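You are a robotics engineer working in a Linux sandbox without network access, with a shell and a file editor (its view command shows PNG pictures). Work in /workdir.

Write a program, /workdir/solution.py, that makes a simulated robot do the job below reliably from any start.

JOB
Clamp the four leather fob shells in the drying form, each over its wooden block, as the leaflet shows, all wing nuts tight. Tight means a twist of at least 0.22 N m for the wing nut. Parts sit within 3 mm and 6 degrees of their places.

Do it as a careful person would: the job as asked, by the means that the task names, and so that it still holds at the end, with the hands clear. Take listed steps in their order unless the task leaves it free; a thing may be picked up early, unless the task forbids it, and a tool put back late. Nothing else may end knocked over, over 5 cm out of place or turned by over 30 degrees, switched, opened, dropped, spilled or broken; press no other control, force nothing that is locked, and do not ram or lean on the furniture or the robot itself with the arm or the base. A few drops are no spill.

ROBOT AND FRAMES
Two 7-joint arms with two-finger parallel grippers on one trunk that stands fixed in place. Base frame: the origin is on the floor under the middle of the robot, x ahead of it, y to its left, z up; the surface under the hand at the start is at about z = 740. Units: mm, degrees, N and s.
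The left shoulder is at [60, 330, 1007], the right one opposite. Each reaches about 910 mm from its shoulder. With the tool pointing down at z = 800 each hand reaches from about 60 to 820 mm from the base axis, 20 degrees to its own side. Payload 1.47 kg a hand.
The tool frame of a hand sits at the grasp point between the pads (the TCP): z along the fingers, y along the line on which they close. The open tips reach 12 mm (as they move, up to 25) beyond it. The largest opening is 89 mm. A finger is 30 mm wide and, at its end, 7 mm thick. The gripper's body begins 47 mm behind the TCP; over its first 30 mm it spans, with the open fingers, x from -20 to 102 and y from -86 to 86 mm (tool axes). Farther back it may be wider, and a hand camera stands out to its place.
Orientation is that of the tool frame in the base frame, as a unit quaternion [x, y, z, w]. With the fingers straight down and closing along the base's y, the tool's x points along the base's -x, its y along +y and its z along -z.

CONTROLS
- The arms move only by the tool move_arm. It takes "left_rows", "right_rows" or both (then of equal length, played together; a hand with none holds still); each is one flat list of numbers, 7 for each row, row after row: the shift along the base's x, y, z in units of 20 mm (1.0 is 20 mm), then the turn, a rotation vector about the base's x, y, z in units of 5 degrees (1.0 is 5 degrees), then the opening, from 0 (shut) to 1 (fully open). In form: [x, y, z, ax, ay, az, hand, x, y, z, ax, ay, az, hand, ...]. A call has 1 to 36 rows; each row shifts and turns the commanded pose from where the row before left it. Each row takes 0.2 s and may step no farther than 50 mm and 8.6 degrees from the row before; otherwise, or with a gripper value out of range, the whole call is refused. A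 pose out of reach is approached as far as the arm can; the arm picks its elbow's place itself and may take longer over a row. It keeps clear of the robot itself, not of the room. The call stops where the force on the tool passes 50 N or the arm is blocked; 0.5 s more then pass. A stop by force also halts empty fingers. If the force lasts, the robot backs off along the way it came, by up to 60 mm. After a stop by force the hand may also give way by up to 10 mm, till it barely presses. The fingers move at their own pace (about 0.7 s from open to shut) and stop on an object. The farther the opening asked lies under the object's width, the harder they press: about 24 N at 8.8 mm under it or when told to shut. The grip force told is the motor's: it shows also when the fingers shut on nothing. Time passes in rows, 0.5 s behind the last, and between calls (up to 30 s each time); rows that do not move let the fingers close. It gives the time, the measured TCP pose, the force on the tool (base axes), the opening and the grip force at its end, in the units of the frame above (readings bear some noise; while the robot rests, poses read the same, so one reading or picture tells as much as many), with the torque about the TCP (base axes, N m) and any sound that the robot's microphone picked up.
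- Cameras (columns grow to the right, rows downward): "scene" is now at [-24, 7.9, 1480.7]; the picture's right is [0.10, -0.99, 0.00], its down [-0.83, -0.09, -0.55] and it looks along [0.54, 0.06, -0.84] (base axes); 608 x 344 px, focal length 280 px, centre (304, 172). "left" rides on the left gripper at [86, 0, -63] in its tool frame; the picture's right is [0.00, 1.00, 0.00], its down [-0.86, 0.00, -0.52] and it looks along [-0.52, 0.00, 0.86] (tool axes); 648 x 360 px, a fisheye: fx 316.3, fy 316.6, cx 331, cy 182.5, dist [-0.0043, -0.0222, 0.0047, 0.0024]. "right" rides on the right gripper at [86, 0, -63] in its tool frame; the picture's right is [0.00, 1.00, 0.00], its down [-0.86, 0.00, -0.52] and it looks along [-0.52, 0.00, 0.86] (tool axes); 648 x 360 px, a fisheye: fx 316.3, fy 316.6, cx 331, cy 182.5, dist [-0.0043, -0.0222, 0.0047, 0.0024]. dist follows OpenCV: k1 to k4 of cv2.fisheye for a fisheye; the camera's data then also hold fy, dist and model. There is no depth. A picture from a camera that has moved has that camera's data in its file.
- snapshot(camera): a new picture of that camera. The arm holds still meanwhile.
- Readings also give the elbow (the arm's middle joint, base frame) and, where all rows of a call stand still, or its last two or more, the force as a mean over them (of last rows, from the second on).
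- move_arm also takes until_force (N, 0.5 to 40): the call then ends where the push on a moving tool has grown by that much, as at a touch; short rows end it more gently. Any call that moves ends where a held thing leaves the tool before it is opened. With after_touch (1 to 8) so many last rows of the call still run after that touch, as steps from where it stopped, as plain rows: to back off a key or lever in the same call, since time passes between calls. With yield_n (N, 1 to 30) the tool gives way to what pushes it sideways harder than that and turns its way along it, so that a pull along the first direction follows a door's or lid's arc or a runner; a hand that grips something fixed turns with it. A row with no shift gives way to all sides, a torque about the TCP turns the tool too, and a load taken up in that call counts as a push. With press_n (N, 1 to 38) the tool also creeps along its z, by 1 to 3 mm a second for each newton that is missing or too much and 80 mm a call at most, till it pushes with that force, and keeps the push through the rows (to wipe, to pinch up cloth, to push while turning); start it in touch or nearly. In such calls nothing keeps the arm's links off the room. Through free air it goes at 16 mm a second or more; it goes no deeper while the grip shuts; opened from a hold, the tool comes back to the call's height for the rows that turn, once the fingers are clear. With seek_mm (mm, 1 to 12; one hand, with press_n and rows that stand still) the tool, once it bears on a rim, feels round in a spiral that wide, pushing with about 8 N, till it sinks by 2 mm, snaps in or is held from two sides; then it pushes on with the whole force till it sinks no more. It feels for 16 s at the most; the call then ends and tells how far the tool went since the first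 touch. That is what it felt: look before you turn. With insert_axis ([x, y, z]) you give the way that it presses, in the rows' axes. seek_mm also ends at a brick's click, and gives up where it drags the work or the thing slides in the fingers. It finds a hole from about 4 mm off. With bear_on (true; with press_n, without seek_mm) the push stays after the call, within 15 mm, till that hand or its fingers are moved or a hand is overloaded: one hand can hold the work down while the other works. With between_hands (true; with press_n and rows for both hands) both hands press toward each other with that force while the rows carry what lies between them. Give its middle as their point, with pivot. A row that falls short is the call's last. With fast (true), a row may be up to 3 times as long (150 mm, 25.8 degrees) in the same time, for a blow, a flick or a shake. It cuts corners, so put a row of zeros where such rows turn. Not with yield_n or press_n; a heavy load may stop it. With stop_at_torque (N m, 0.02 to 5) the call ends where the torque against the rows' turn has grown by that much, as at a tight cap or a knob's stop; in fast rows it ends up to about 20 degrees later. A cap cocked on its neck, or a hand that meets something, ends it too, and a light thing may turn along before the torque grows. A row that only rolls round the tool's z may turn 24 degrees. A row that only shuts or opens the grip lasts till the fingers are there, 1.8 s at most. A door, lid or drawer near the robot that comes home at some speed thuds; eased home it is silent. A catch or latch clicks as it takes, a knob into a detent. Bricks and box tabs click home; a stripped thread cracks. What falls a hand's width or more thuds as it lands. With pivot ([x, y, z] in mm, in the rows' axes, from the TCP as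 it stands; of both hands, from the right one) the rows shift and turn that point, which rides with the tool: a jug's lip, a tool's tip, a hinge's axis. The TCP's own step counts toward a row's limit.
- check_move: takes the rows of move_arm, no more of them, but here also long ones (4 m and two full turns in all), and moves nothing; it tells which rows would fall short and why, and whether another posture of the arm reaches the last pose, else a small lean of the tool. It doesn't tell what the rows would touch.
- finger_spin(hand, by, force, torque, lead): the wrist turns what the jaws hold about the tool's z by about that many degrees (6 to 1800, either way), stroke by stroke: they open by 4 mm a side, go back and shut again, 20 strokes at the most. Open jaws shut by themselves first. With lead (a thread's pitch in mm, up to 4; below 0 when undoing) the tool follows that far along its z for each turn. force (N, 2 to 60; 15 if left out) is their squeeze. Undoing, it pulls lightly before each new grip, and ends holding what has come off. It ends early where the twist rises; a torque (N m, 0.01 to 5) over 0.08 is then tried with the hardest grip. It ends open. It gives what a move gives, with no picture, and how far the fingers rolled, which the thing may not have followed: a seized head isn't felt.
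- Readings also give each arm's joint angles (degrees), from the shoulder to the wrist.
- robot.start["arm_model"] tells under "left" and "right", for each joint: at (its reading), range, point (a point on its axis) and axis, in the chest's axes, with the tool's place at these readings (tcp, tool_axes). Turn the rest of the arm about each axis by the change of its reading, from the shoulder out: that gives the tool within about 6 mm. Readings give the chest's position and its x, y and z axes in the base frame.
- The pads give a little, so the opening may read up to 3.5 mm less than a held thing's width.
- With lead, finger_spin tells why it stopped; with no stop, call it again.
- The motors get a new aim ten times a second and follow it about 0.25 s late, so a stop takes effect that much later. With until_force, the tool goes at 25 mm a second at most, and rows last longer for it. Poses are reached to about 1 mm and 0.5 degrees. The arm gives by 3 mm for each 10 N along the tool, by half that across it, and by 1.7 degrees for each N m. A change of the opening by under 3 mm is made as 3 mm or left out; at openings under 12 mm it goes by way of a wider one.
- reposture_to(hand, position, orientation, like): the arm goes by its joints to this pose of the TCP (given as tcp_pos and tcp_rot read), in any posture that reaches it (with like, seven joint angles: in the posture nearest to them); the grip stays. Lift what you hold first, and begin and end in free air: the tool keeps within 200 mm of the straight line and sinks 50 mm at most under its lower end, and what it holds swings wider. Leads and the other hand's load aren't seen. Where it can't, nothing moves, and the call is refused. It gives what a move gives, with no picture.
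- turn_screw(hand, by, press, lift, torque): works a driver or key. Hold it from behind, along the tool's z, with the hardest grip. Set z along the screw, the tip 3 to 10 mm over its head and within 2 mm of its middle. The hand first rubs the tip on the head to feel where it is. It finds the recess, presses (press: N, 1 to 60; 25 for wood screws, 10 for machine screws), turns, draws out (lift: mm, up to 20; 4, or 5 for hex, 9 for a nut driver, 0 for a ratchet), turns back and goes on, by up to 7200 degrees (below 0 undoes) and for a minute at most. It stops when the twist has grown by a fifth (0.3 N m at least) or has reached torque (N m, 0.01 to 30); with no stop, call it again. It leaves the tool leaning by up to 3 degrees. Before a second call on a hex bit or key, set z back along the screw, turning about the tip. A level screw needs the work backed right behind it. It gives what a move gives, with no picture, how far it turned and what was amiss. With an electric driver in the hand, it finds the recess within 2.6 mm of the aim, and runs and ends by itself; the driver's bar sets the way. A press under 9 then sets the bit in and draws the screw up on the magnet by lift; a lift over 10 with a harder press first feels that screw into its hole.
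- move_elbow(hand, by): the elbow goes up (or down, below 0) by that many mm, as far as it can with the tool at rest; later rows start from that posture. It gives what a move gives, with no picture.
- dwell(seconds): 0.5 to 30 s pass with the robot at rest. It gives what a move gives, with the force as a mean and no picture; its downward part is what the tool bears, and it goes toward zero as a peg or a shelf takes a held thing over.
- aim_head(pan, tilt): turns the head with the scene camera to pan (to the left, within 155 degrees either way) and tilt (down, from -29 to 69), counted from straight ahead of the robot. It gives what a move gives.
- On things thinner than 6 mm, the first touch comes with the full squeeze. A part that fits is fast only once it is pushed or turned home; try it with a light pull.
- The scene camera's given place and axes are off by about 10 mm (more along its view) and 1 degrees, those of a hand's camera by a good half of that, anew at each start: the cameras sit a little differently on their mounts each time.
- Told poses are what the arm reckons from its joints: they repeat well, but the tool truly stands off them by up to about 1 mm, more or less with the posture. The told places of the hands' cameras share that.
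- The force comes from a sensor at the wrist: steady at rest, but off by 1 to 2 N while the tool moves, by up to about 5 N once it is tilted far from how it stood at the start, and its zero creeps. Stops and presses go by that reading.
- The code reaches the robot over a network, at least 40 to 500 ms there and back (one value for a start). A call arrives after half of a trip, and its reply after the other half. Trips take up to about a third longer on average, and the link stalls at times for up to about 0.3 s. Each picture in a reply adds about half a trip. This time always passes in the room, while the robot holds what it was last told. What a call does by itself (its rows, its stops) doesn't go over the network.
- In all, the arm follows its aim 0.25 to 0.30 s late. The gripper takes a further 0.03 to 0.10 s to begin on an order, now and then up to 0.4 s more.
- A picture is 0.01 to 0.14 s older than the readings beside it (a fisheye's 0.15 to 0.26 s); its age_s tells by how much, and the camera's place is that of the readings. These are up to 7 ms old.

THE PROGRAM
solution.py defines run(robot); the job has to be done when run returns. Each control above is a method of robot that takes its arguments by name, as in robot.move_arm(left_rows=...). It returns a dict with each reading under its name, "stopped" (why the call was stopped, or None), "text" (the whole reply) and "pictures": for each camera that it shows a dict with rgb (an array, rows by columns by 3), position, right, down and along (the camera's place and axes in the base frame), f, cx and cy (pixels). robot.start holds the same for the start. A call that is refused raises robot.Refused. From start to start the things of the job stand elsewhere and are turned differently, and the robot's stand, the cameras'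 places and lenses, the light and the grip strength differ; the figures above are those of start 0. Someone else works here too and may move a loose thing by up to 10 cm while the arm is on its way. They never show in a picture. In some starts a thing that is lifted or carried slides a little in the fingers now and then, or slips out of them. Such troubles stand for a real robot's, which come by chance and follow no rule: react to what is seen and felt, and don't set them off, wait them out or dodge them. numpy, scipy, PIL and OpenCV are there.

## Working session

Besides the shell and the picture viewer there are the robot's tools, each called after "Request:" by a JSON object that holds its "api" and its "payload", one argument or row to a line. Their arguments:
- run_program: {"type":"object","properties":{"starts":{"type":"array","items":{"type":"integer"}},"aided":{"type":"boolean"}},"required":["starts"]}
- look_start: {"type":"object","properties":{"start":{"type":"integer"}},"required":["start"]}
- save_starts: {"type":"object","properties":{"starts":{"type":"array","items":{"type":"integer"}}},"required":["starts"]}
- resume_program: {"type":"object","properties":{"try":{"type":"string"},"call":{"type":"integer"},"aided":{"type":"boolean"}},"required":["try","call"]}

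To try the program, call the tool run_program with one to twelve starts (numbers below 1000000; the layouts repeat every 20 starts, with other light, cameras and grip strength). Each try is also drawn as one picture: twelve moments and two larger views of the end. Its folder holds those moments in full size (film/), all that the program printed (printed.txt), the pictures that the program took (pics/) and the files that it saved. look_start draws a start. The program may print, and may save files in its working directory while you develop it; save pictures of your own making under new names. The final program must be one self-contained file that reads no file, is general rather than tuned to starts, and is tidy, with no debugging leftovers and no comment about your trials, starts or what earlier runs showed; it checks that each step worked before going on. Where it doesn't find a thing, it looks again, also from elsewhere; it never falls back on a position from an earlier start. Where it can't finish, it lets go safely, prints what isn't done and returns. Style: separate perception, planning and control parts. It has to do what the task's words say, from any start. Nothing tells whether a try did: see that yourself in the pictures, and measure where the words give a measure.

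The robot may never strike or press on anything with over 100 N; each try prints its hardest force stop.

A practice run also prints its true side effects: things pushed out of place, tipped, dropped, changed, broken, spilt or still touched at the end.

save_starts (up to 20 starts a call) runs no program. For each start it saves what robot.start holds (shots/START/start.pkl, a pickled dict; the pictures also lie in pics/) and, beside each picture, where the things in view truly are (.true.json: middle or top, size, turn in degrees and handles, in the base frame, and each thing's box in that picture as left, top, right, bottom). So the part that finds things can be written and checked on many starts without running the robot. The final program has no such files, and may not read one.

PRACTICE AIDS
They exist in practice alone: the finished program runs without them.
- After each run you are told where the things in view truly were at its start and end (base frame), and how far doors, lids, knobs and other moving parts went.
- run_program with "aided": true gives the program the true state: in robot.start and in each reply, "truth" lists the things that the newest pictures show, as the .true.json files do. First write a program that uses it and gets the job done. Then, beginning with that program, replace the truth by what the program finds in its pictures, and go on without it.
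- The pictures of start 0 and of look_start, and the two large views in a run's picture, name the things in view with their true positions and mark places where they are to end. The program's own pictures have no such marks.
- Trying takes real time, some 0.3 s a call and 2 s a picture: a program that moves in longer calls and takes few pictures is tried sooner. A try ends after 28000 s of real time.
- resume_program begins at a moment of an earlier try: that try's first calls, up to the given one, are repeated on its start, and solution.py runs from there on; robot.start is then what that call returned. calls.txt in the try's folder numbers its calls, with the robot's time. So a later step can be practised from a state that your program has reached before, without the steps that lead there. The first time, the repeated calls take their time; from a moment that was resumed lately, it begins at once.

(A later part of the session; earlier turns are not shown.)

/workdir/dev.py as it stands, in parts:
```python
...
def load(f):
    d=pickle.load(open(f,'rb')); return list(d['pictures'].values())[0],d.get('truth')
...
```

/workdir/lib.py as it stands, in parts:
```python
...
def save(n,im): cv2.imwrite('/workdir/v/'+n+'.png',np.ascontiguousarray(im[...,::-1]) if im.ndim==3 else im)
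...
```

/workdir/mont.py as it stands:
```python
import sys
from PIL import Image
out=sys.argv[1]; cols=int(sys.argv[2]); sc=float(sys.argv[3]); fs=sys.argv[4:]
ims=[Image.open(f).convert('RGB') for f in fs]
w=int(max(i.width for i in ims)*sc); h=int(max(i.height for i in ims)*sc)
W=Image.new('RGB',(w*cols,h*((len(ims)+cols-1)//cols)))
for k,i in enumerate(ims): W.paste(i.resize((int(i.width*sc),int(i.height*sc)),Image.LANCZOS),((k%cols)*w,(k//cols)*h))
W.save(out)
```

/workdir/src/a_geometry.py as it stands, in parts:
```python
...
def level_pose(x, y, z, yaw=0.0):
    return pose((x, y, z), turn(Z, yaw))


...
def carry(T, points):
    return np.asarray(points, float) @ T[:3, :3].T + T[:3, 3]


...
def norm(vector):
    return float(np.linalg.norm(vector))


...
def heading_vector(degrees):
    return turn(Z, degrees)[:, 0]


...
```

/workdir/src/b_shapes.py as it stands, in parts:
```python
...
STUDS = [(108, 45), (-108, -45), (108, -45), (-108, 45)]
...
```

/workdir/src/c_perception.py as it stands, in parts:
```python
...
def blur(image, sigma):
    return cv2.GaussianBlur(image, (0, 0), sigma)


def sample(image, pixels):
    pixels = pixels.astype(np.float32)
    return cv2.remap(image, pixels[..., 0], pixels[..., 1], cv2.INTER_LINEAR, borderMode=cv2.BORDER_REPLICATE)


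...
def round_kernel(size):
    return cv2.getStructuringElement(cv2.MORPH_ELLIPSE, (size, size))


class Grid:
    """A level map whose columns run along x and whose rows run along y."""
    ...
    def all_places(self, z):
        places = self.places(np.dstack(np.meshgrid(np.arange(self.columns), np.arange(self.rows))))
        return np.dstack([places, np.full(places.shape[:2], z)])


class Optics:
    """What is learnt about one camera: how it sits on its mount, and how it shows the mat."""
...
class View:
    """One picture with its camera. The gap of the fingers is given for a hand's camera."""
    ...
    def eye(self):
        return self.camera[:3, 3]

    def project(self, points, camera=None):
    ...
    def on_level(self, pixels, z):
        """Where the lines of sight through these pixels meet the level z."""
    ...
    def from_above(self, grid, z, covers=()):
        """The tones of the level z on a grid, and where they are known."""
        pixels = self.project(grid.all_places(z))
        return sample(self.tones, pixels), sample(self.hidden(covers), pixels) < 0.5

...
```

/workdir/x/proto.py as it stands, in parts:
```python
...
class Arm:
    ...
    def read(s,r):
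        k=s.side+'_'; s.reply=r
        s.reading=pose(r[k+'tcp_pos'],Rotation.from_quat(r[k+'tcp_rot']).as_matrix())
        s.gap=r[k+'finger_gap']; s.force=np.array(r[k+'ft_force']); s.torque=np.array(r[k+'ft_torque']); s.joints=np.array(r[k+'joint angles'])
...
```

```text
[9.7] left park p [ 249.3  399.6 1029.2] face -80.0 gap 88.9 grip 0.0 F [ 0.2 -0.2  0.2] T [0.02 0.04 0.  ] q7 -86.4 None 
[-164.1, -400.1, 1190.1] [23.8, 376.9, 1298.9]
calib [330.3   47.67 739.84] -89.68070837761253 0.9687058729828009 [ 0.21  0.73 -0.88 -0.7   0.83  0.2 ]
[28.6] left base p [530.7   78.01 960.28] face 139.9 gap 88.9 grip 0.1 F [ 0.1 -0.2  0. ] T [ 0.02  0.01 -0.01] q7 175.6 None 
[31.7] left survey p [492.56 176.44 973.6 ] face 90.0 gap 88.9 grip 0.1 F [ 0.  -0.3 -0.1] T [ 0.04  0.   -0.01] q7 124.6 None 
[34.1] left survey p [493.07 325.94 973.83] face 90.3 gap 88.9 grip 0.0 F [ 0.  -0.3  0.1] T [ 0.04  0.   -0.01] q7 106.7 None 
[36.5] left survey p [493.04 475.34 973.74] face 90.0 gap 88.9 grip 0.0 F [ 0.2 -0.3  0.3] T [0.03 0.02 0.  ] q7 89.1 None 
calib [330.    47.65 740.39] -89.19011161851284 0.9583621396173977 [-3.62 -4.86  6.85 -0.28  0.4   0.04]
[62.5] right base p [530.88  57.36 961.65] face -140.2 gap 88.9 grip 0.2 F [ 0.4 -0.5  0.1] T [ 0.06  0.04 -0.02] q7 174.8 None 
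[70.1] right survey p [443.13 -74.93 973.01] face 89.9 gap 88.9 grip 0.0 F [0.2 0.4 0.1] T [-0.06  0.03  0.01] q7 -70.3 None 
[72.5] right survey p [ 443.34 -225.46  973.31] face 90.1 gap 88.9 grip 0.1 F [ 0.1  0.2 -0.2] T [-0.04  0.01  0.01] q7 -84.3 None 
[74.9] right survey p [ 443.07 -374.27  973.92] face 90.0 gap 88.9 grip 0.1 F [0.1 0.  0.2] T [0.   0.03 0.01] q7 -101.0 None 
end 1798739092.4230201 99.32536220550537

start 30: the program ran to its end; ended at 74 s after 39 calls; force stops 0; side effects: none; picture: runs/009_start30/film.png
truly, at the start (base frame, mm): drying form base middle [598.0, -59.0, 762.0], turned -88.0 degrees; oval form block middle [439.0, 158.0, 753.0], turned -40.0 degrees; square form block middle [454.0, 446.0, 747.0], turned 4.0 degrees; square form block middle [514.0, 206.0, 753.0], turned -89.0 degrees; oval form block middle [629.0, 153.0, 752.0], turned -84.0 degrees; oval leather shell middle [516.0, 322.0, 755.0], turned 89.0 degrees; square leather shell middle [613.0, 333.0, 755.0], turned -53.0 degrees; square leather shell middle [443.0, 323.0, 755.0], turned -91.0 degrees; oval leather shell middle [317.0, 258.0, 753.0], turned 50.0 degrees; clamp frame middle [385.0, -21.0, 759.0], turned -92.0 degrees; brass washer middle [384.0, -290.0, 756.0], turned 90.0 degrees; brass washer middle [448.0, -290.0, 756.0], turned 90.0 degrees; brass washer middle [512.0, -290.0, 756.0], turned 90.0 degrees; brass washer middle [576.0, -290.0, 756.0], turned 90.0 degrees; wing nut middle [307.0, -316.0, 748.0], turned -164.0 degrees; wing nut middle [448.0, -360.0, 757.0], turned 82.0 degrees
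truly, at the end (base frame, mm): drying form base middle [598.0, -59.0, 762.0], turned -88.0 degrees; oval form block middle [439.0, 158.0, 753.0], turned -40.0 degrees; square form block middle [454.0, 446.0, 747.0], turned 4.0 degrees; square form block middle [514.0, 206.0, 753.0], turned -89.0 degrees; oval form block middle [629.0, 153.0, 752.0], turned -84.0 degrees; oval leather shell middle [516.0, 322.0, 755.0], turned 89.0 degrees; square leather shell middle [613.0, 333.0, 755.0], turned -53.0 degrees; square leather shell middle [443.0, 323.0, 755.0], turned -91.0 degrees; oval leather shell middle [317.0, 258.0, 753.0], turned 50.0 degrees; clamp frame middle [385.0, -21.0, 759.0], turned -92.0 degrees; brass washer middle [384.0, -290.0, 756.0], turned 90.0 degrees; brass washer middle [448.0, -290.0, 756.0], turned 90.0 degrees; brass washer middle [512.0, -290.0, 756.0], turned 90.0 degrees; brass washer middle [576.0, -290.0, 756.0], turned 90.0 degrees; wing nut middle [307.0, -316.0, 748.0], turned -164.0 degrees; wing nut middle [448.0, -360.0, 757.0], turned 82.0 degrees
start 1798739023.3927402
[ 368.3  132.9 1079.5] [ 408.7 -216.8 1090.7] [  61.1  -24.   -22.6  119.8   -9.1   82.6 -138.5] [  80.1  -34.7  -44.6  116.8  -23.6   89.4 -138.8] [-5.5, 56.7]
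[6.2] right park p [ 250.1 -371.  1029.3] face 79.9 gap 88.9 grip 0.0 F [-0.1 -0.1 -0.1] T [ 0.02 -0.02  0.  ] q7 -77.4 None 
[9.9] left park p [ 249.4  399.2 1030.3] face -80.2 gap 88.9 grip 0.0 F [ 0.  -0.1  0. ] T [0.02 0.01 0.  ] q7 -75.7 None 
[-166.8, -373.9, 1194.1] [42.0, 405.1, 1293.9]
calib [385.73 -21.38 741.01] -92.15052695445708 0.9572981946030511 [ 0.65  6.55  3.99 -0.   -0.1   0.35]
[28.0] left base p [566.23 -44.47 957.16] face 134.6 gap 88.9 grip 0.2 F [0.2 0.2 0. ] T [-0.04  0.02  0.02] q7 166.5 None 
[30.9] left survey p [547.32  47.59 973.49] face 89.7 gap 88.9 grip 0.1 F [0.  0.3 0. ] T [-0.02  0.    0.04] q7 118.9 None 
[33.1] left survey p [547.61 199.58 973.45] face 90.3 gap 88.9 grip 0.1 F [0.  0.1 0.3] T [-0.01 -0.01  0.03] q7 111.7 None 
[35.3] left survey p [548.04 348.23 973.44] face 90.1 gap 88.9 grip 0.0 F [ 0.   0.  -0.1] T [0.03 0.   0.03] q7 100.6 None 
calib [386.37 -20.87 739.27] -92.19356445516159 0.9645406998285604 [-0.6   4.09 -1.23 -0.17  0.2   0.45]
[59.2] right base p [586.64 -69.73 961.41] face -140.0 gap 88.9 grip 0.1 F [0. 0. 0.] T [0.02 0.   0.  ] q7 164.1 None 
[66.6] right survey p [ 498.57 -201.34  972.71] face 90.1 gap 88.9 grip 0.0 F [-0.2  0.2 -0.3] T [-0.01 -0.04 -0.01] q7 -89.9 None 
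[69.0] right survey p [ 498.   -351.65  973.84] face 89.8 gap 88.9 grip 0.0 F [-0.2  0.2  0.1] T [-0.03 -0.03 -0.01] q7 -107.5 None 
[70.8] right survey p [ 497.33 -422.23  972.78] face 90.2 gap 88.9 grip 0.1 F [-0.2  0.2  0.1] T [-0.04 -0.04 -0.01] q7 -116.9 None 
end 1798739119.298547 95.90580701828003

start 31: the program ran to its end; ended at 72 s after 40 calls; force stops 0; side effects: none; picture: runs/009_start31/film.png
truly, at the start (base frame, mm): drying form base middle [471.0, 45.0, 762.0], turned -94.0 degrees; oval form block middle [345.0, 283.0, 753.0], turned 179.0 degrees; square form block middle [259.0, 333.0, 753.0], turned -82.0 degrees; square form block middle [414.0, 296.0, 753.0], turned -91.0 degrees; oval form block middle [674.0, 378.0, 747.0], turned -69.0 degrees; oval leather shell middle [420.0, 411.0, 755.0], turned 87.0 degrees; square leather shell middle [540.0, 319.0, 753.0], turned 175.0 degrees; square leather shell middle [347.0, 414.0, 755.0], turned -93.0 degrees; oval leather shell middle [246.0, 490.0, 753.0], turned 106.0 degrees; clamp frame middle [298.0, 84.0, 759.0], turned -88.0 degrees; brass washer middle [284.0, -190.0, 756.0], turned 90.0 degrees; brass washer middle [348.0, -190.0, 756.0], turned 90.0 degrees; brass washer middle [412.0, -190.0, 756.0], turned 90.0 degrees; brass washer middle [476.0, -190.0, 756.0], turned 90.0 degrees; wing nut middle [272.0, -92.0, 748.0], turned 0.0 degrees; wing nut middle [348.0, -260.0, 757.0], turned 82.0 degrees
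truly, at the end (base frame, mm): drying form base middle [471.0, 45.0, 762.0], turned -94.0 degrees; oval form block middle [345.0, 283.0, 753.0], turned 179.0 degrees; square form block middle [259.0, 333.0, 753.0], turned -82.0 degrees; square form block middle [414.0, 296.0, 753.0], turned -91.0 degrees; oval form block middle [674.0, 378.0, 747.0], turned -69.0 degrees; oval leather shell middle [420.0, 411.0, 755.0], turned 87.0 degrees; square leather shell middle [540.0, 319.0, 753.0], turned 175.0 degrees; square leather shell middle [347.0, 414.0, 755.0], turned -93.0 degrees; oval leather shell middle [246.0, 490.0, 753.0], turned 106.0 degrees; clamp frame middle [298.0, 84.0, 759.0], turned -88.0 degrees; brass washer middle [284.0, -190.0, 756.0], turned 90.0 degrees; brass washer middle [348.0, -190.0, 756.0], turned 90.0 degrees; brass washer middle [412.0, -190.0, 756.0], turned 90.0 degrees; brass washer middle [476.0, -190.0, 756.0], turned 90.0 degrees; wing nut middle [272.0, -92.0, 748.0], turned 0.0 degrees; wing nut middle [348.0, -260.0, 757.0], turned 82.0 degrees
start 1798739021.690803
[ 402.7  229.  1064.8] [ 451.  -103.7 1014.5] [  82.9  -40.9  -46.9  122.2  -28.6   88.5 -135.2] [  30.2   -4.9   -0.2  114.5    0.    70.5 -149.9] [20.3, 57.7]
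[5.9] right park p [ 249.4 -370.2 1029.9] face 80.2 gap 88.8 grip 0.0 F [0.2 0.  0. ] T [0.01 0.03 0.  ] q7 -85.3 None 
[9.5] left park p [ 250.3  400.6 1029.3] face -79.9 gap 88.8 grip 0.1 F [-0.1 -0.1  0.3] T [ 0.01 -0.02  0.  ] q7 -80.0 None 
[-166.1, -327.0, 1200.1] [21.1, 419.9, 1287.9]
calib [299.14  83.24 741.09] -89.26746493825647 0.909447351107213 [ 5.83  6.8   2.01 -0.36 -0.75  0.36]
[26.0] left base p [458.52  55.91 960.89] face 139.8 gap 88.8 grip 0.1 F [-0.4 -0.1  0.3] T [ 0.01 -0.07 -0.02] q7 175.2 None 
[28.5] left survey p [421.24 152.46 973.63] face 90.1 gap 88.8 grip 0.1 F [-0.3 -0.1  0.2] T [ 0.02 -0.04 -0.02] q7 129.8 None 
[30.5] left survey p [420.72 302.71 973.06] face 90.2 gap 88.8 grip 0.0 F [-0.2 -0.2  0.3] T [ 0.02 -0.03 -0.02] q7 114.7 None 
[32.5] left survey p [421.13 453.06 973.22] face 90.0 gap 88.8 grip 0.0 F [-0.3 -0.2  0.1] T [ 0.04 -0.05 -0.02] q7 97.7 None 
calib [299.19  83.14 739.31] -88.20009160501735 0.928767136180872 [ 3.93 -1.41  4.34 -0.49  0.18 -0.11]
[61.6] right base p [458.64  35.09 960.62] face -140.0 gap 88.8 grip 0.1 F [ 0.1  0.  -0.1] T [ 0.01  0.02 -0.01] q7 -170.3 None 
[66.1] right survey p [370.47 -97.25 972.32] face 90.2 gap 88.8 grip 0.1 F [-0.5 -0.8 -0.5] T [ 0.13 -0.05 -0.02] q7 -78.8 None 
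[68.0] right survey p [ 370.56 -247.06  973.47] face 89.9 gap 88.8 grip 0.0 F [-0.5 -0.7 -0.4] T [ 0.11 -0.08 -0.02] q7 -96.0 None 
[70.0] right survey p [ 371.19 -397.95  973.72] face 90.0 gap 88.8 grip 0.1 F [-0.6 -0.6 -0.6] T [ 0.11 -0.08 -0.02] q7 -113.7 None 
end 1798739117.086944 95.39614129066467

start 32: the program ran to its end; ended at 86 s after 41 calls; force stops 0; side effects: none; picture: runs/009_start32/film.png
truly, at the start (base frame, mm): drying form base middle [515.0, -102.0, 762.0], turned -96.0 degrees; oval form block middle [394.0, 91.0, 750.0], turned -174.0 degrees; square form block middle [539.0, 296.0, 753.0], turned 62.0 degrees; square form block middle [470.0, 91.0, 751.0], turned -147.0 degrees; oval form block middle [598.0, 183.0, 750.0], turned -50.0 degrees; oval leather shell middle [466.0, 275.0, 755.0], turned 90.0 degrees; square leather shell middle [706.0, 278.0, 749.0], turned -60.0 degrees; square leather shell middle [393.0, 275.0, 755.0], turned -90.0 degrees; oval leather shell middle [288.0, 302.0, 755.0], turned 123.0 degrees; clamp frame middle [345.0, -80.0, 759.0], turned -90.0 degrees; brass washer middle [334.0, -340.0, 756.0], turned 90.0 degrees; brass washer middle [398.0, -340.0, 756.0], turned 90.0 degrees; brass washer middle [462.0, -340.0, 756.0], turned 90.0 degrees; brass washer middle [526.0, -340.0, 756.0], turned 90.0 degrees; wing nut middle [602.0, -420.0, 748.0], turned 8.0 degrees; wing nut middle [398.0, -410.0, 757.0], turned 82.0 degrees
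truly, at the end (base frame, mm): drying form base middle [515.0, -102.0, 762.0], turned -96.0 degrees; oval form block middle [394.0, 91.0, 750.0], turned -174.0 degrees; square form block middle [539.0, 296.0, 753.0], turned 62.0 degrees; square form block middle [470.0, 91.0, 751.0], turned -147.0 degrees; oval form block middle [598.0, 183.0, 750.0], turned -50.0 degrees; oval leather shell middle [466.0, 275.0, 755.0], turned 90.0 degrees; square leather shell middle [706.0, 278.0, 749.0], turned -60.0 degrees; square leather shell middle [393.0, 275.0, 755.0], turned -90.0 degrees; oval leather shell middle [288.0, 302.0, 755.0], turned 123.0 degrees; clamp frame middle [345.0, -80.0, 759.0], turned -90.0 degrees; brass washer middle [334.0, -340.0, 756.0], turned 90.0 degrees; brass washer middle [398.0, -340.0, 756.0], turned 90.0 degrees; brass washer middle [462.0, -340.0, 756.0], turned 90.0 degrees; brass washer middle [526.0, -340.0, 756.0], turned 90.0 degrees; wing nut middle [602.0, -420.0, 748.0], turned 8.0 degrees; wing nut middle [398.0, -410.0, 757.0], turned 82.0 degrees
start 1798738993.0112028
[ 448.5  113.7 1003.2] [ 448.1 -244.2 1010.3] [  31.9   -6.    -2.7  117.5   -0.3   68.4 -150.6] [  90.2  -40.3  -60.6  123.4  -34.9   81.1 -137.2] [-5.4, 58.9]
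[6.4] right park p [ 249.8 -370.5 1030.5] face 79.7 gap 88.9 grip 0.0 F [ 0.  -0.1  0.1] T [0.03 0.   0.  ] q7 -83.4 None 
[10.1] left park p [ 249.5  399.9 1029.8] face -80.2 gap 88.9 grip 0.0 F [-0.2 -0.2  0.1] T [ 0.04 -0.03  0.  ] q7 -88.6 None 
[-166.9, -336.0, 1200.0] [80.0, 321.0, 1304.0]
calib [345.35 -80.   740.45] -89.40776157561855 0.9399545920798935 [ 0.19  0.48 -0.67 -0.02 -0.19 -0.37]
[35.2] left base p [501.91 -92.6  961.97] face 139.8 gap 88.9 grip 0.0 F [ 0.  -0.3  0.4] T [ 0.03 -0.01  0.  ] q7 -168.3 None 
[45.3] left survey p [465.71   7.56 974.12] face 90.4 gap 88.9 grip 0.0 F [0.  0.  0.5] T [-0.03 -0.01  0.  ] q7 138.5 None 
[47.5] left survey p [465.28 156.   972.48] face 90.0 gap 88.9 grip 0.1 F [-0.2 -0.2  0.7] T [ 0.01 -0.03  0.  ] q7 126.5 None 
[49.7] left survey p [465.38 305.62 973.87] face 89.9 gap 88.9 grip 0.1 F [-0.1  0.   0.6] T [-0.03 -0.01  0.  ] q7 111.6 None 
calib [346.09 -79.85 740.32] -89.06352190500803 0.9717114164537599 [ 4.26  2.01  0.96 -0.5  -0.29 -0.71]
[72.8] right base p [ 502.75 -113.25  960.66] face -140.4 gap 88.9 grip 0.0 F [-0.2 -0.1  0.3] T [ 0.02 -0.04  0.01] q7 175.7 None 
[80.2] right survey p [ 415.86 -245.15  973.21] face 90.1 gap 88.9 grip 0.2 F [-0.2 -0.1 -0.2] T [ 0.02 -0.02  0.  ] q7 -88.1 None 
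[82.3] right survey p [ 414.87 -394.58  973.52] face 90.0 gap 88.9 grip 0.0 F [ 0.2  0.4 -0.3] T [-0.03  0.03  0.02] q7 -106.4 None 
[83.8] right survey p [ 415.47 -422.08  973.82] face 90.2 gap 88.9 grip 0.1 F [ 0.   0.  -0.3] T [0.01 0.   0.01] q7 -110.7 None 
end 1798739102.3331075 109.32190489768982
```

```bash
cd /workdir; for d in runs/*_start[23]?; do echo $d $(grep "^start\|^end" $d/printed.txt); done
```

```text
runs/009_start21 start 1798739050.1640012 end 1798739152.6867254 102.52272439002991
runs/009_start22 start 1798738993.1503756 end 1798739100.141509 106.99113368988037
runs/009_start23 start 1798739023.6209333 end 1798739120.7177985 97.09686541557312
runs/009_start24 start 1798738991.4710393 end 1798739088.640321 97.16928195953369
runs/009_start25 start 1798739020.0633943 end 1798739114.5777028 94.51430869102478
runs/009_start26 start 1798739052.0491953 end 1798739144.9536045 92.90440940856934
runs/009_start27 start 1798739055.492649 end 1798739150.8599477 95.36729884147644
runs/009_start28 start 1798739048.6683235 end 1798739134.106913 85.43858981132507
runs/009_start29 start 1798738993.0976582 end 1798739092.4230201 99.32536220550537
runs/009_start30 start 1798739023.3927402 end 1798739119.298547 95.90580701828003
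runs/009_start31 start 1798739021.690803 end 1798739117.086944 95.39614129066467
runs/009_start32 start 1798738993.0112028 end 1798739102.3331075 109.32190489768982
```

```bash
cd /workdir; python3 - <<'E'
exec(open('lib.py').read())
for s in range(21,33):
    T={}
    for f in glob.glob(f'runs/009_start{s}/*.pkl'):
        for t in pickle.load(open(f,'rb')).get('truth',[]): T[(t['name'],tuple(t['centre']))]=t
    T=list(T.values()); pickle.dump(T,open(f'v/truth{s}.pk','wb'))
    b=[t for t in T if 'form base' in t['name']][0]; B=level_pose(*b['centre'][:2],756,b['yaw'])
    out=''
    for t in T:
        if 'leaflet' in t['name']:
            n=heading_vector(t['yaw']+90); studs=carry(B,[(x,y,0) for x,y in STUDS])
            out+=f"leaflet {t['centre']} {t['size']} yaw {t['yaw']} tilt {t['tilt']} z {t['foot_top_z']} stud-clear {((np.array(t['centre'])-studs)@n).min():.0f}"
    print(s,len(T),out,[(t['centre'],t['tilt']) for t in T if 'nut' in t['name'] and t['tilt']>5], set(t['name'] for t in T if not any(k in t['name'] for k in ('nut','shell','block','washer','frame','base','leaflet'))))
E
D=runs/009_start22; python3 mont.py v/a.png 2 1.0 $D/scene.png $D/left_base.png $D/left_s0.png $D/left_s1.png $D/left_s2.png $D/right_s0.png $D/right_s1.png $D/right_s2.png
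```

```text
21 16  [([396.0, -518.0, 748.0], 90)] set()
22 16  [([488.0, -271.0, 754.0], 90)] set()
23 18  [([440.0, -343.0, 748.0], 90)] set()
24 17  [([450.0, -299.0, 748.0], 90)] set()
25 16  [([438.0, -370.0, 747.0], 121)] set()
26 18  [([513.0, -292.0, 754.0], 90), ([478.0, -109.0, 748.0], 90)] set()
27 18  [([330.0, -160.0, 748.0], 90), ([672.0, -351.0, 748.0], 90)] set()
28 16  [([388.0, -119.0, 748.0], 90)] set()
29 16  [([391.0, -370.0, 748.0], 90)] set()
30 20  [([307.0, -316.0, 748.0], 90), ([410.0, -472.0, 748.0], 90)] set()
31 16  [([272.0, -92.0, 748.0], 90)] set()
32 16  [([602.0, -420.0, 748.0], 90)] set()
```

View /workdir/v/a.png

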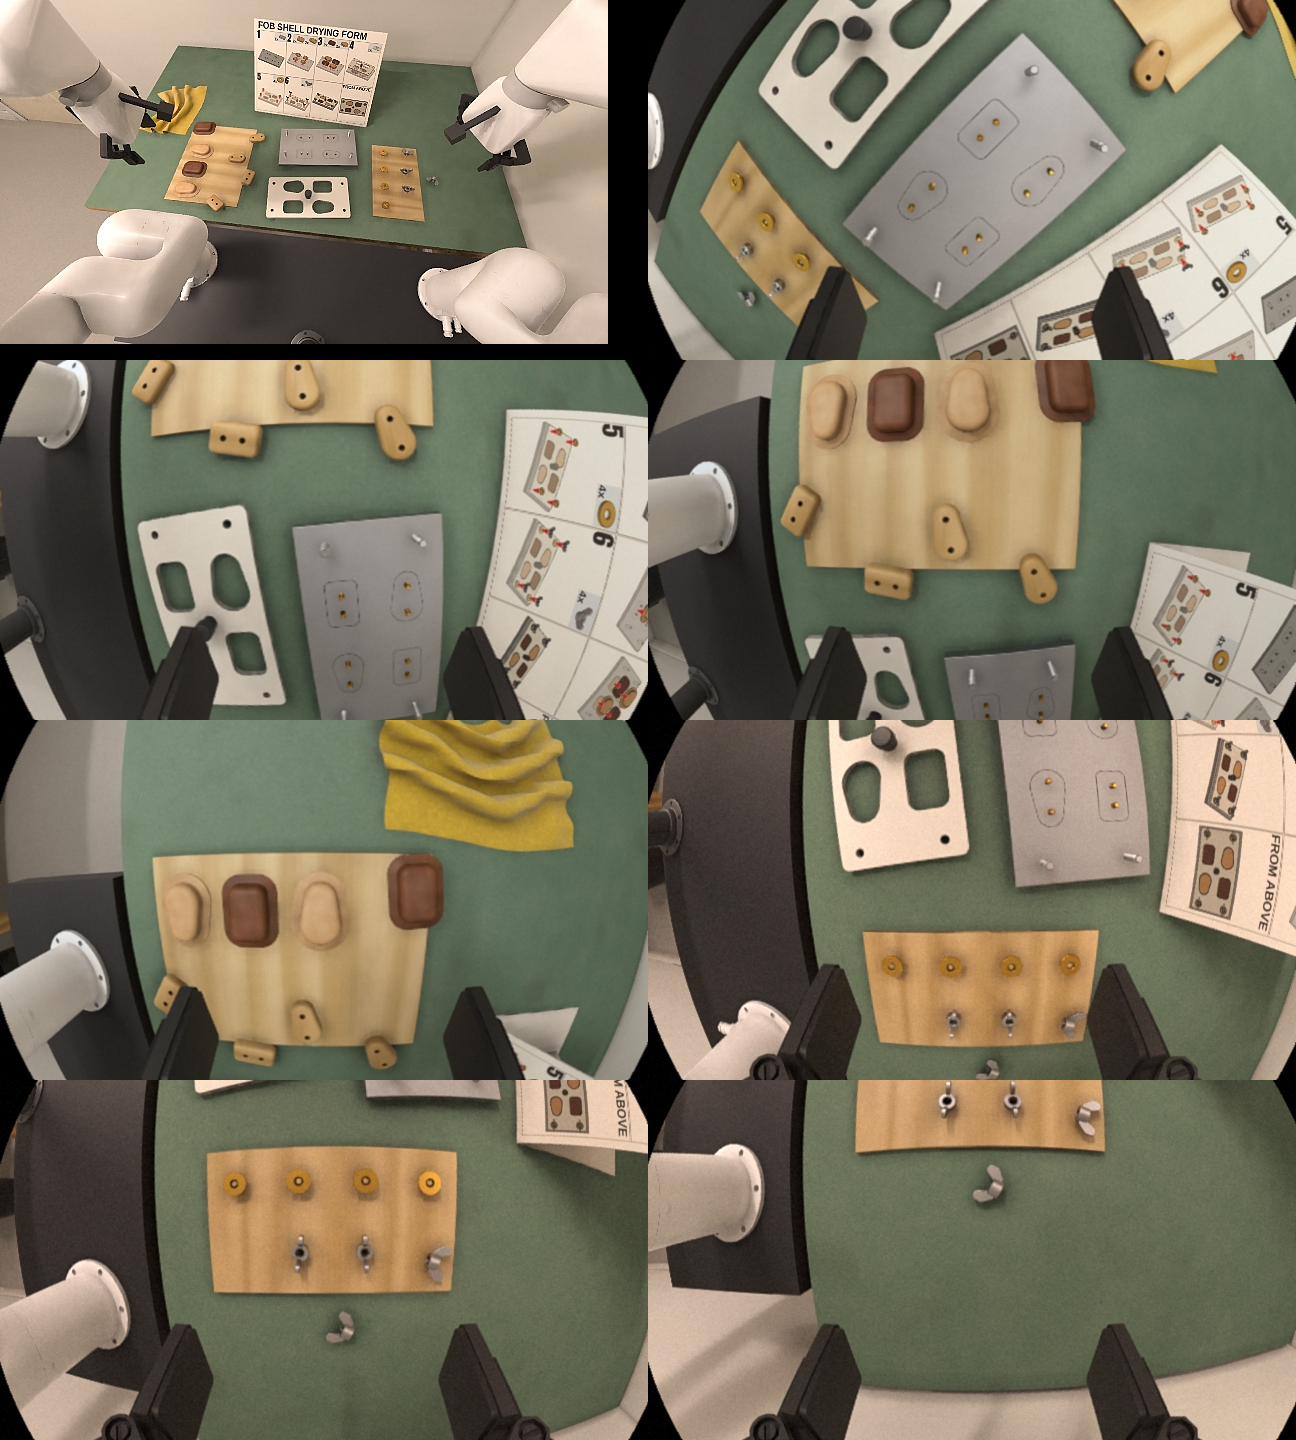

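```bash
cd /workdir; cat >> lib.py <<'E'
def load_view(f,optics):
    d=pickle.load(open(f,'rb')); p=list(d['pictures'].values())[0]
    if 'correction' in d and np.abs(d['correction']-np.eye(4)).max()>0: optics.correction=d['correction']
    return View(p,optics,d.get('gap'))
def views_of(s,side,names):
    o=Optics(); return [load_view(f'/workdir/runs/009_start{s}/{side}_{n}.pkl',o) for n in names]
E
cat > t11.py <<'E'
exec(open('lib.py').read())
def interest(view,level,covers=()):
    grid=Grid(view.eye[:2]-450,view.eye[:2]+450,2.0)
    tones,known=view.from_above(grid,level+9,covers)
    scaled=np.clip(tones*np.float32((50,200,120))+np.float32((-60,60,60)),0,255).astype(np.uint8)
    d=np.linalg.norm(scaled.astype(np.float32)-cv2.medianBlur(scaled,41),axis=2)*known
    e=blur(np.minimum(d/14,1)**2,5)
    peaks=(e>=cv2.dilate(e,round_kernel(19)))&(e>0.15)
    return tones,known,d,e,np.argwhere(peaks)
ims=[]
for s,side,n in ((22,'left','s1'),(25,'left','s1'),(28,'right','s1')):
    v=views_of(s,side,['cal0','cal1',n])[-1]
    tones,known,d,e,pk=interest(v,740)
    grid=Grid(v.eye[:2]-450,v.eye[:2]+450,2.0)
    rgb=(sample(v.rgb,v.project(grid.all_places(749)))*known[...,None]).astype(np.uint8)
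    for y,x in pk: cv2.circle(rgb,(int(x),int(y)),2,(255,0,0),-1)
    g=lambda a:np.dstack([np.clip(a,0,255).astype(np.uint8)]*3)
    ims.append(np.hstack([rgb,g(d*8),g(e*255)])[:350]); print(len(pk))
save('a',np.vstack(ims))
E
python3 t11.py
```

```text
43
46
36
```

View /workdir/v/a.png

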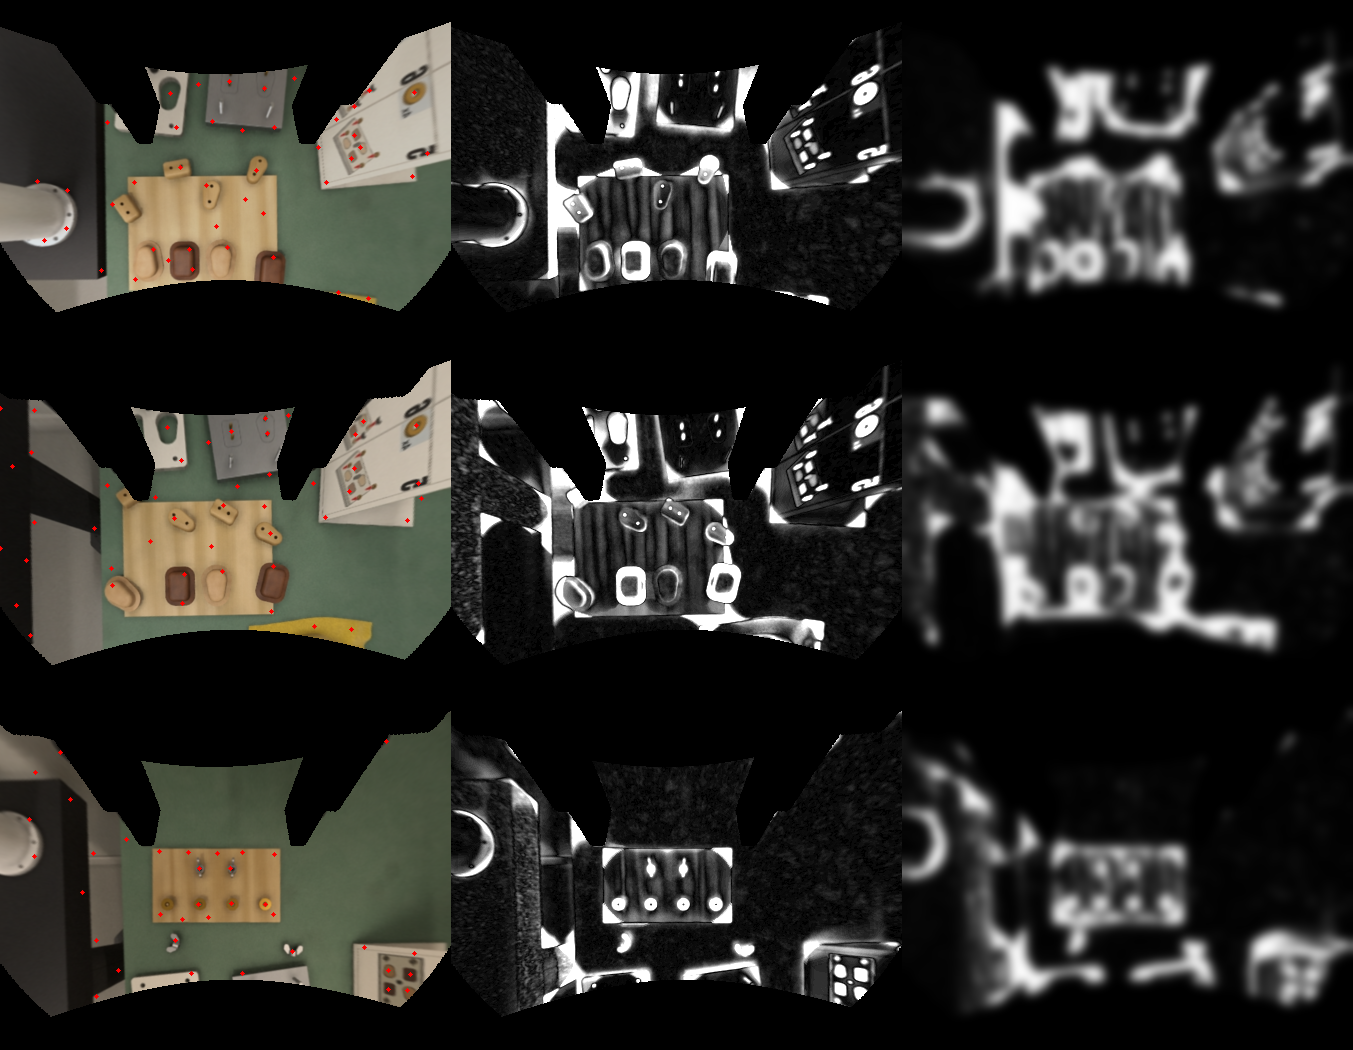

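```bash
cd /workdir; cat > t12.py <<'E'
exec(open('lib.py').read())
for f in glob.glob('runs/00[4-8]*/*.pkl')+glob.glob('runs/003*/*.pkl'):
    L=[t for t in pickle.load(open(f,'rb')).get('truth',[]) if not any(k in t['name'] for k in ('nut','shell','block','washer','frame','base'))]
    if L: print(f,L); break
o=Optics(); v=load_view('runs/007_start0/top.pkl',o)
def leaf(w,h,lean,z0):
    top=np.array([h*np.sin(np.radians(lean)),0,z0+h*np.cos(np.radians(lean))])
    return np.array([[0,-w/2,z0],[0,w/2,z0],top+(0,w/2,0),top-(0,w/2,0)])
import scipy.optimize as so
# corners in two views of start 22
for n in ('left_s0','left_s1','right_s0','right_s1','scene'):
    o=Optics()
    if n!='scene': load_view('runs/009_start22/%s_base.pkl'%n.split('_')[0],o)
    v=load_view(f'runs/009_start22/{n}.pkl',o); print(n,v.eye)
    globals()[n]=v
def tri(obs):
    r=so.least_squares(lambda p:np.concatenate([v.project(p)-np.array(u) for v,u in obs]),[600,0,760]); return r.x,np.abs(r.fun).max()
print(tri([(left_s0,(507,49)),(left_s1,(1150-648,543-360))]))
print(tri([(right_s0,(1160-648,911-720)),(right_s1,(517,1143-1080))]))
print([scene.on_level(p,740) for p in ((254,114),(367,127))])
for z in (990,1000,1010): print(z,[scene.on_level(p,z) for p in ((254,18),(390,32))])
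E
python3 t12.py
```

```text
runs/008_start0/w1_a.pkl [{'name': 'drying form leaflet', 'centre': [792.0, -46.0, 873.0], 'size': [420.0, 193.0, 265.0], 'yaw': -98.0, 'tilt': 0, 'foot_top_z': [740.0, 1005.0]}]
left_s0 [ 426.01  206.5  1057.  ]
left_s1 [ 425.98  354.7  1057.79]
right_s0 [ 377.82  -51.65 1060.78]
right_s1 [ 378.32 -201.05 1060.38]
scene [ -29.4    8.7 1475.2]
(array([618.85, 281.46, 750.1 ]), np.float64(0.3867945297897677))
(array([ 590.68, -134.35,  742.53]), np.float64(0.5143935787485816))
[array([606.2, 272. , 740. ]), array([ 590.55, -158.32,  740.  ])]
990 [array([803.4 , 269.18, 990.  ]), array([ 775.73, -178.52,  990.  ])]
1000 [array([ 786.24,  263.81, 1000.  ]), array([ 759.14, -174.66, 1000.  ])]
1010 [array([ 769.08,  258.45, 1010.  ]), array([ 742.54, -170.8 , 1010.  ])]
```

```bash
cd /workdir; ls; ls src x; wc -l src/* x/*; cat src/a_geometry.py
```

```text
build.py
core_dev.py
dev.py
e1.py
e2.py
e3.py
explore_lib.py
kin_test.py
lib.py
mk.sh
mont.py
par0.pkl
pics
runs
shots
solution.py
src
start0
t1.py
t10.py
t11.py
t12.py
t2.py
t3.py
t4.py
t5.py
t6.py
t7.py
t8.py
t9.py
v
x
src:
a_geometry.py
b_shapes.py
c_perception.py

x:
e4.py
e5.py
e6.py
e7.py
e8.py
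proto.py
  102 src/a_geometry.py
  177 src/b_shapes.py
  299 src/c_perception.py
   29 x/e4.py
   22 x/e5.py
   20 x/e6.py
   39 x/e7.py
   23 x/e8.py
  103 x/proto.py
  814 total
"""Clamp four leather fob shells in the drying form.

The leaflet's order: blocks on their pins, shells over the blocks, clamp frame, washers, wing nuts.
Parts of this file: geometry, shapes, perception, planning, control, the job.
Units are mm, degrees and N. A pose is a 4 x 4 matrix in the base frame unless said otherwise.
"""
import itertools

import cv2
import numpy as np
from scipy.spatial.transform import Rotation

# ======================================================================================
# Geometry
# ======================================================================================

X, Y, Z = np.eye(3)


def turn(axis, degrees):
    return Rotation.from_rotvec(np.radians(degrees) * np.asarray(axis, float)).as_matrix()


def from_rotvec(degrees):
    return cv2.Rodrigues(np.radians(np.asarray(degrees, float)))[0]


def to_rotvec(rotation):
    return np.degrees(Rotation.from_matrix(rotation).as_rotvec())


def pose(place=(0, 0, 0), rotation=None):
    result = np.eye(4)
    result[:3, 3] = place
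    if rotation is not None:
        result[:3, :3] = rotation
    return result


def level_pose(x, y, z, yaw=0.0):
    return pose((x, y, z), turn(Z, yaw))


def inverse(T):
    return pose(-T[:3, :3].T @ T[:3, 3], T[:3, :3].T)


def carry(T, points):
    return np.asarray(points, float) @ T[:3, :3].T + T[:3, 3]


def shifted(T, shift):
    return pose(T[:3, 3] + shift, T[:3, :3])


def nudged(T, step):
    """T shifted by step[:3] and turned about its origin by step[3:], both along the outer axes."""
    return pose(T[:3, 3] + step[:3], from_rotvec(step[3:6]) @ T[:3, :3])


def difference(to, start):
    """The step that takes start to `to`, as nudged() reads it."""
    return np.r_[to[:3, 3] - start[:3, 3], to_rotvec(to[:3, :3] @ start[:3, :3].T)]


def norm(vector):
    return float(np.linalg.norm(vector))


def unit(vectors):
    return vectors / (np.linalg.norm(vectors, axis=-1, keepdims=True) + 1e-12)


def wrap(degrees):
    return (degrees + 180.0) % 360.0 - 180.0


def azimuth(vector):
    return float(np.degrees(np.arctan2(vector[1], vector[0])))


def heading_vector(degrees):
    return turn(Z, degrees)[:, 0]


def angle_between(a, b):
    return float(np.degrees(np.arccos(np.clip(unit(a) @ unit(b), -1, 1))))


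def tilt(T):
    return angle_between(T[:3, 2], Z)


def swing(a, b):
    """The smallest rotation that takes direction a to direction b."""
    return turn(unit(np.cross(a, b)), angle_between(a, b))


def apart(A, B):
    """Level distance between two poses."""
    return norm(A[:2, 3] - B[:2, 3])
```

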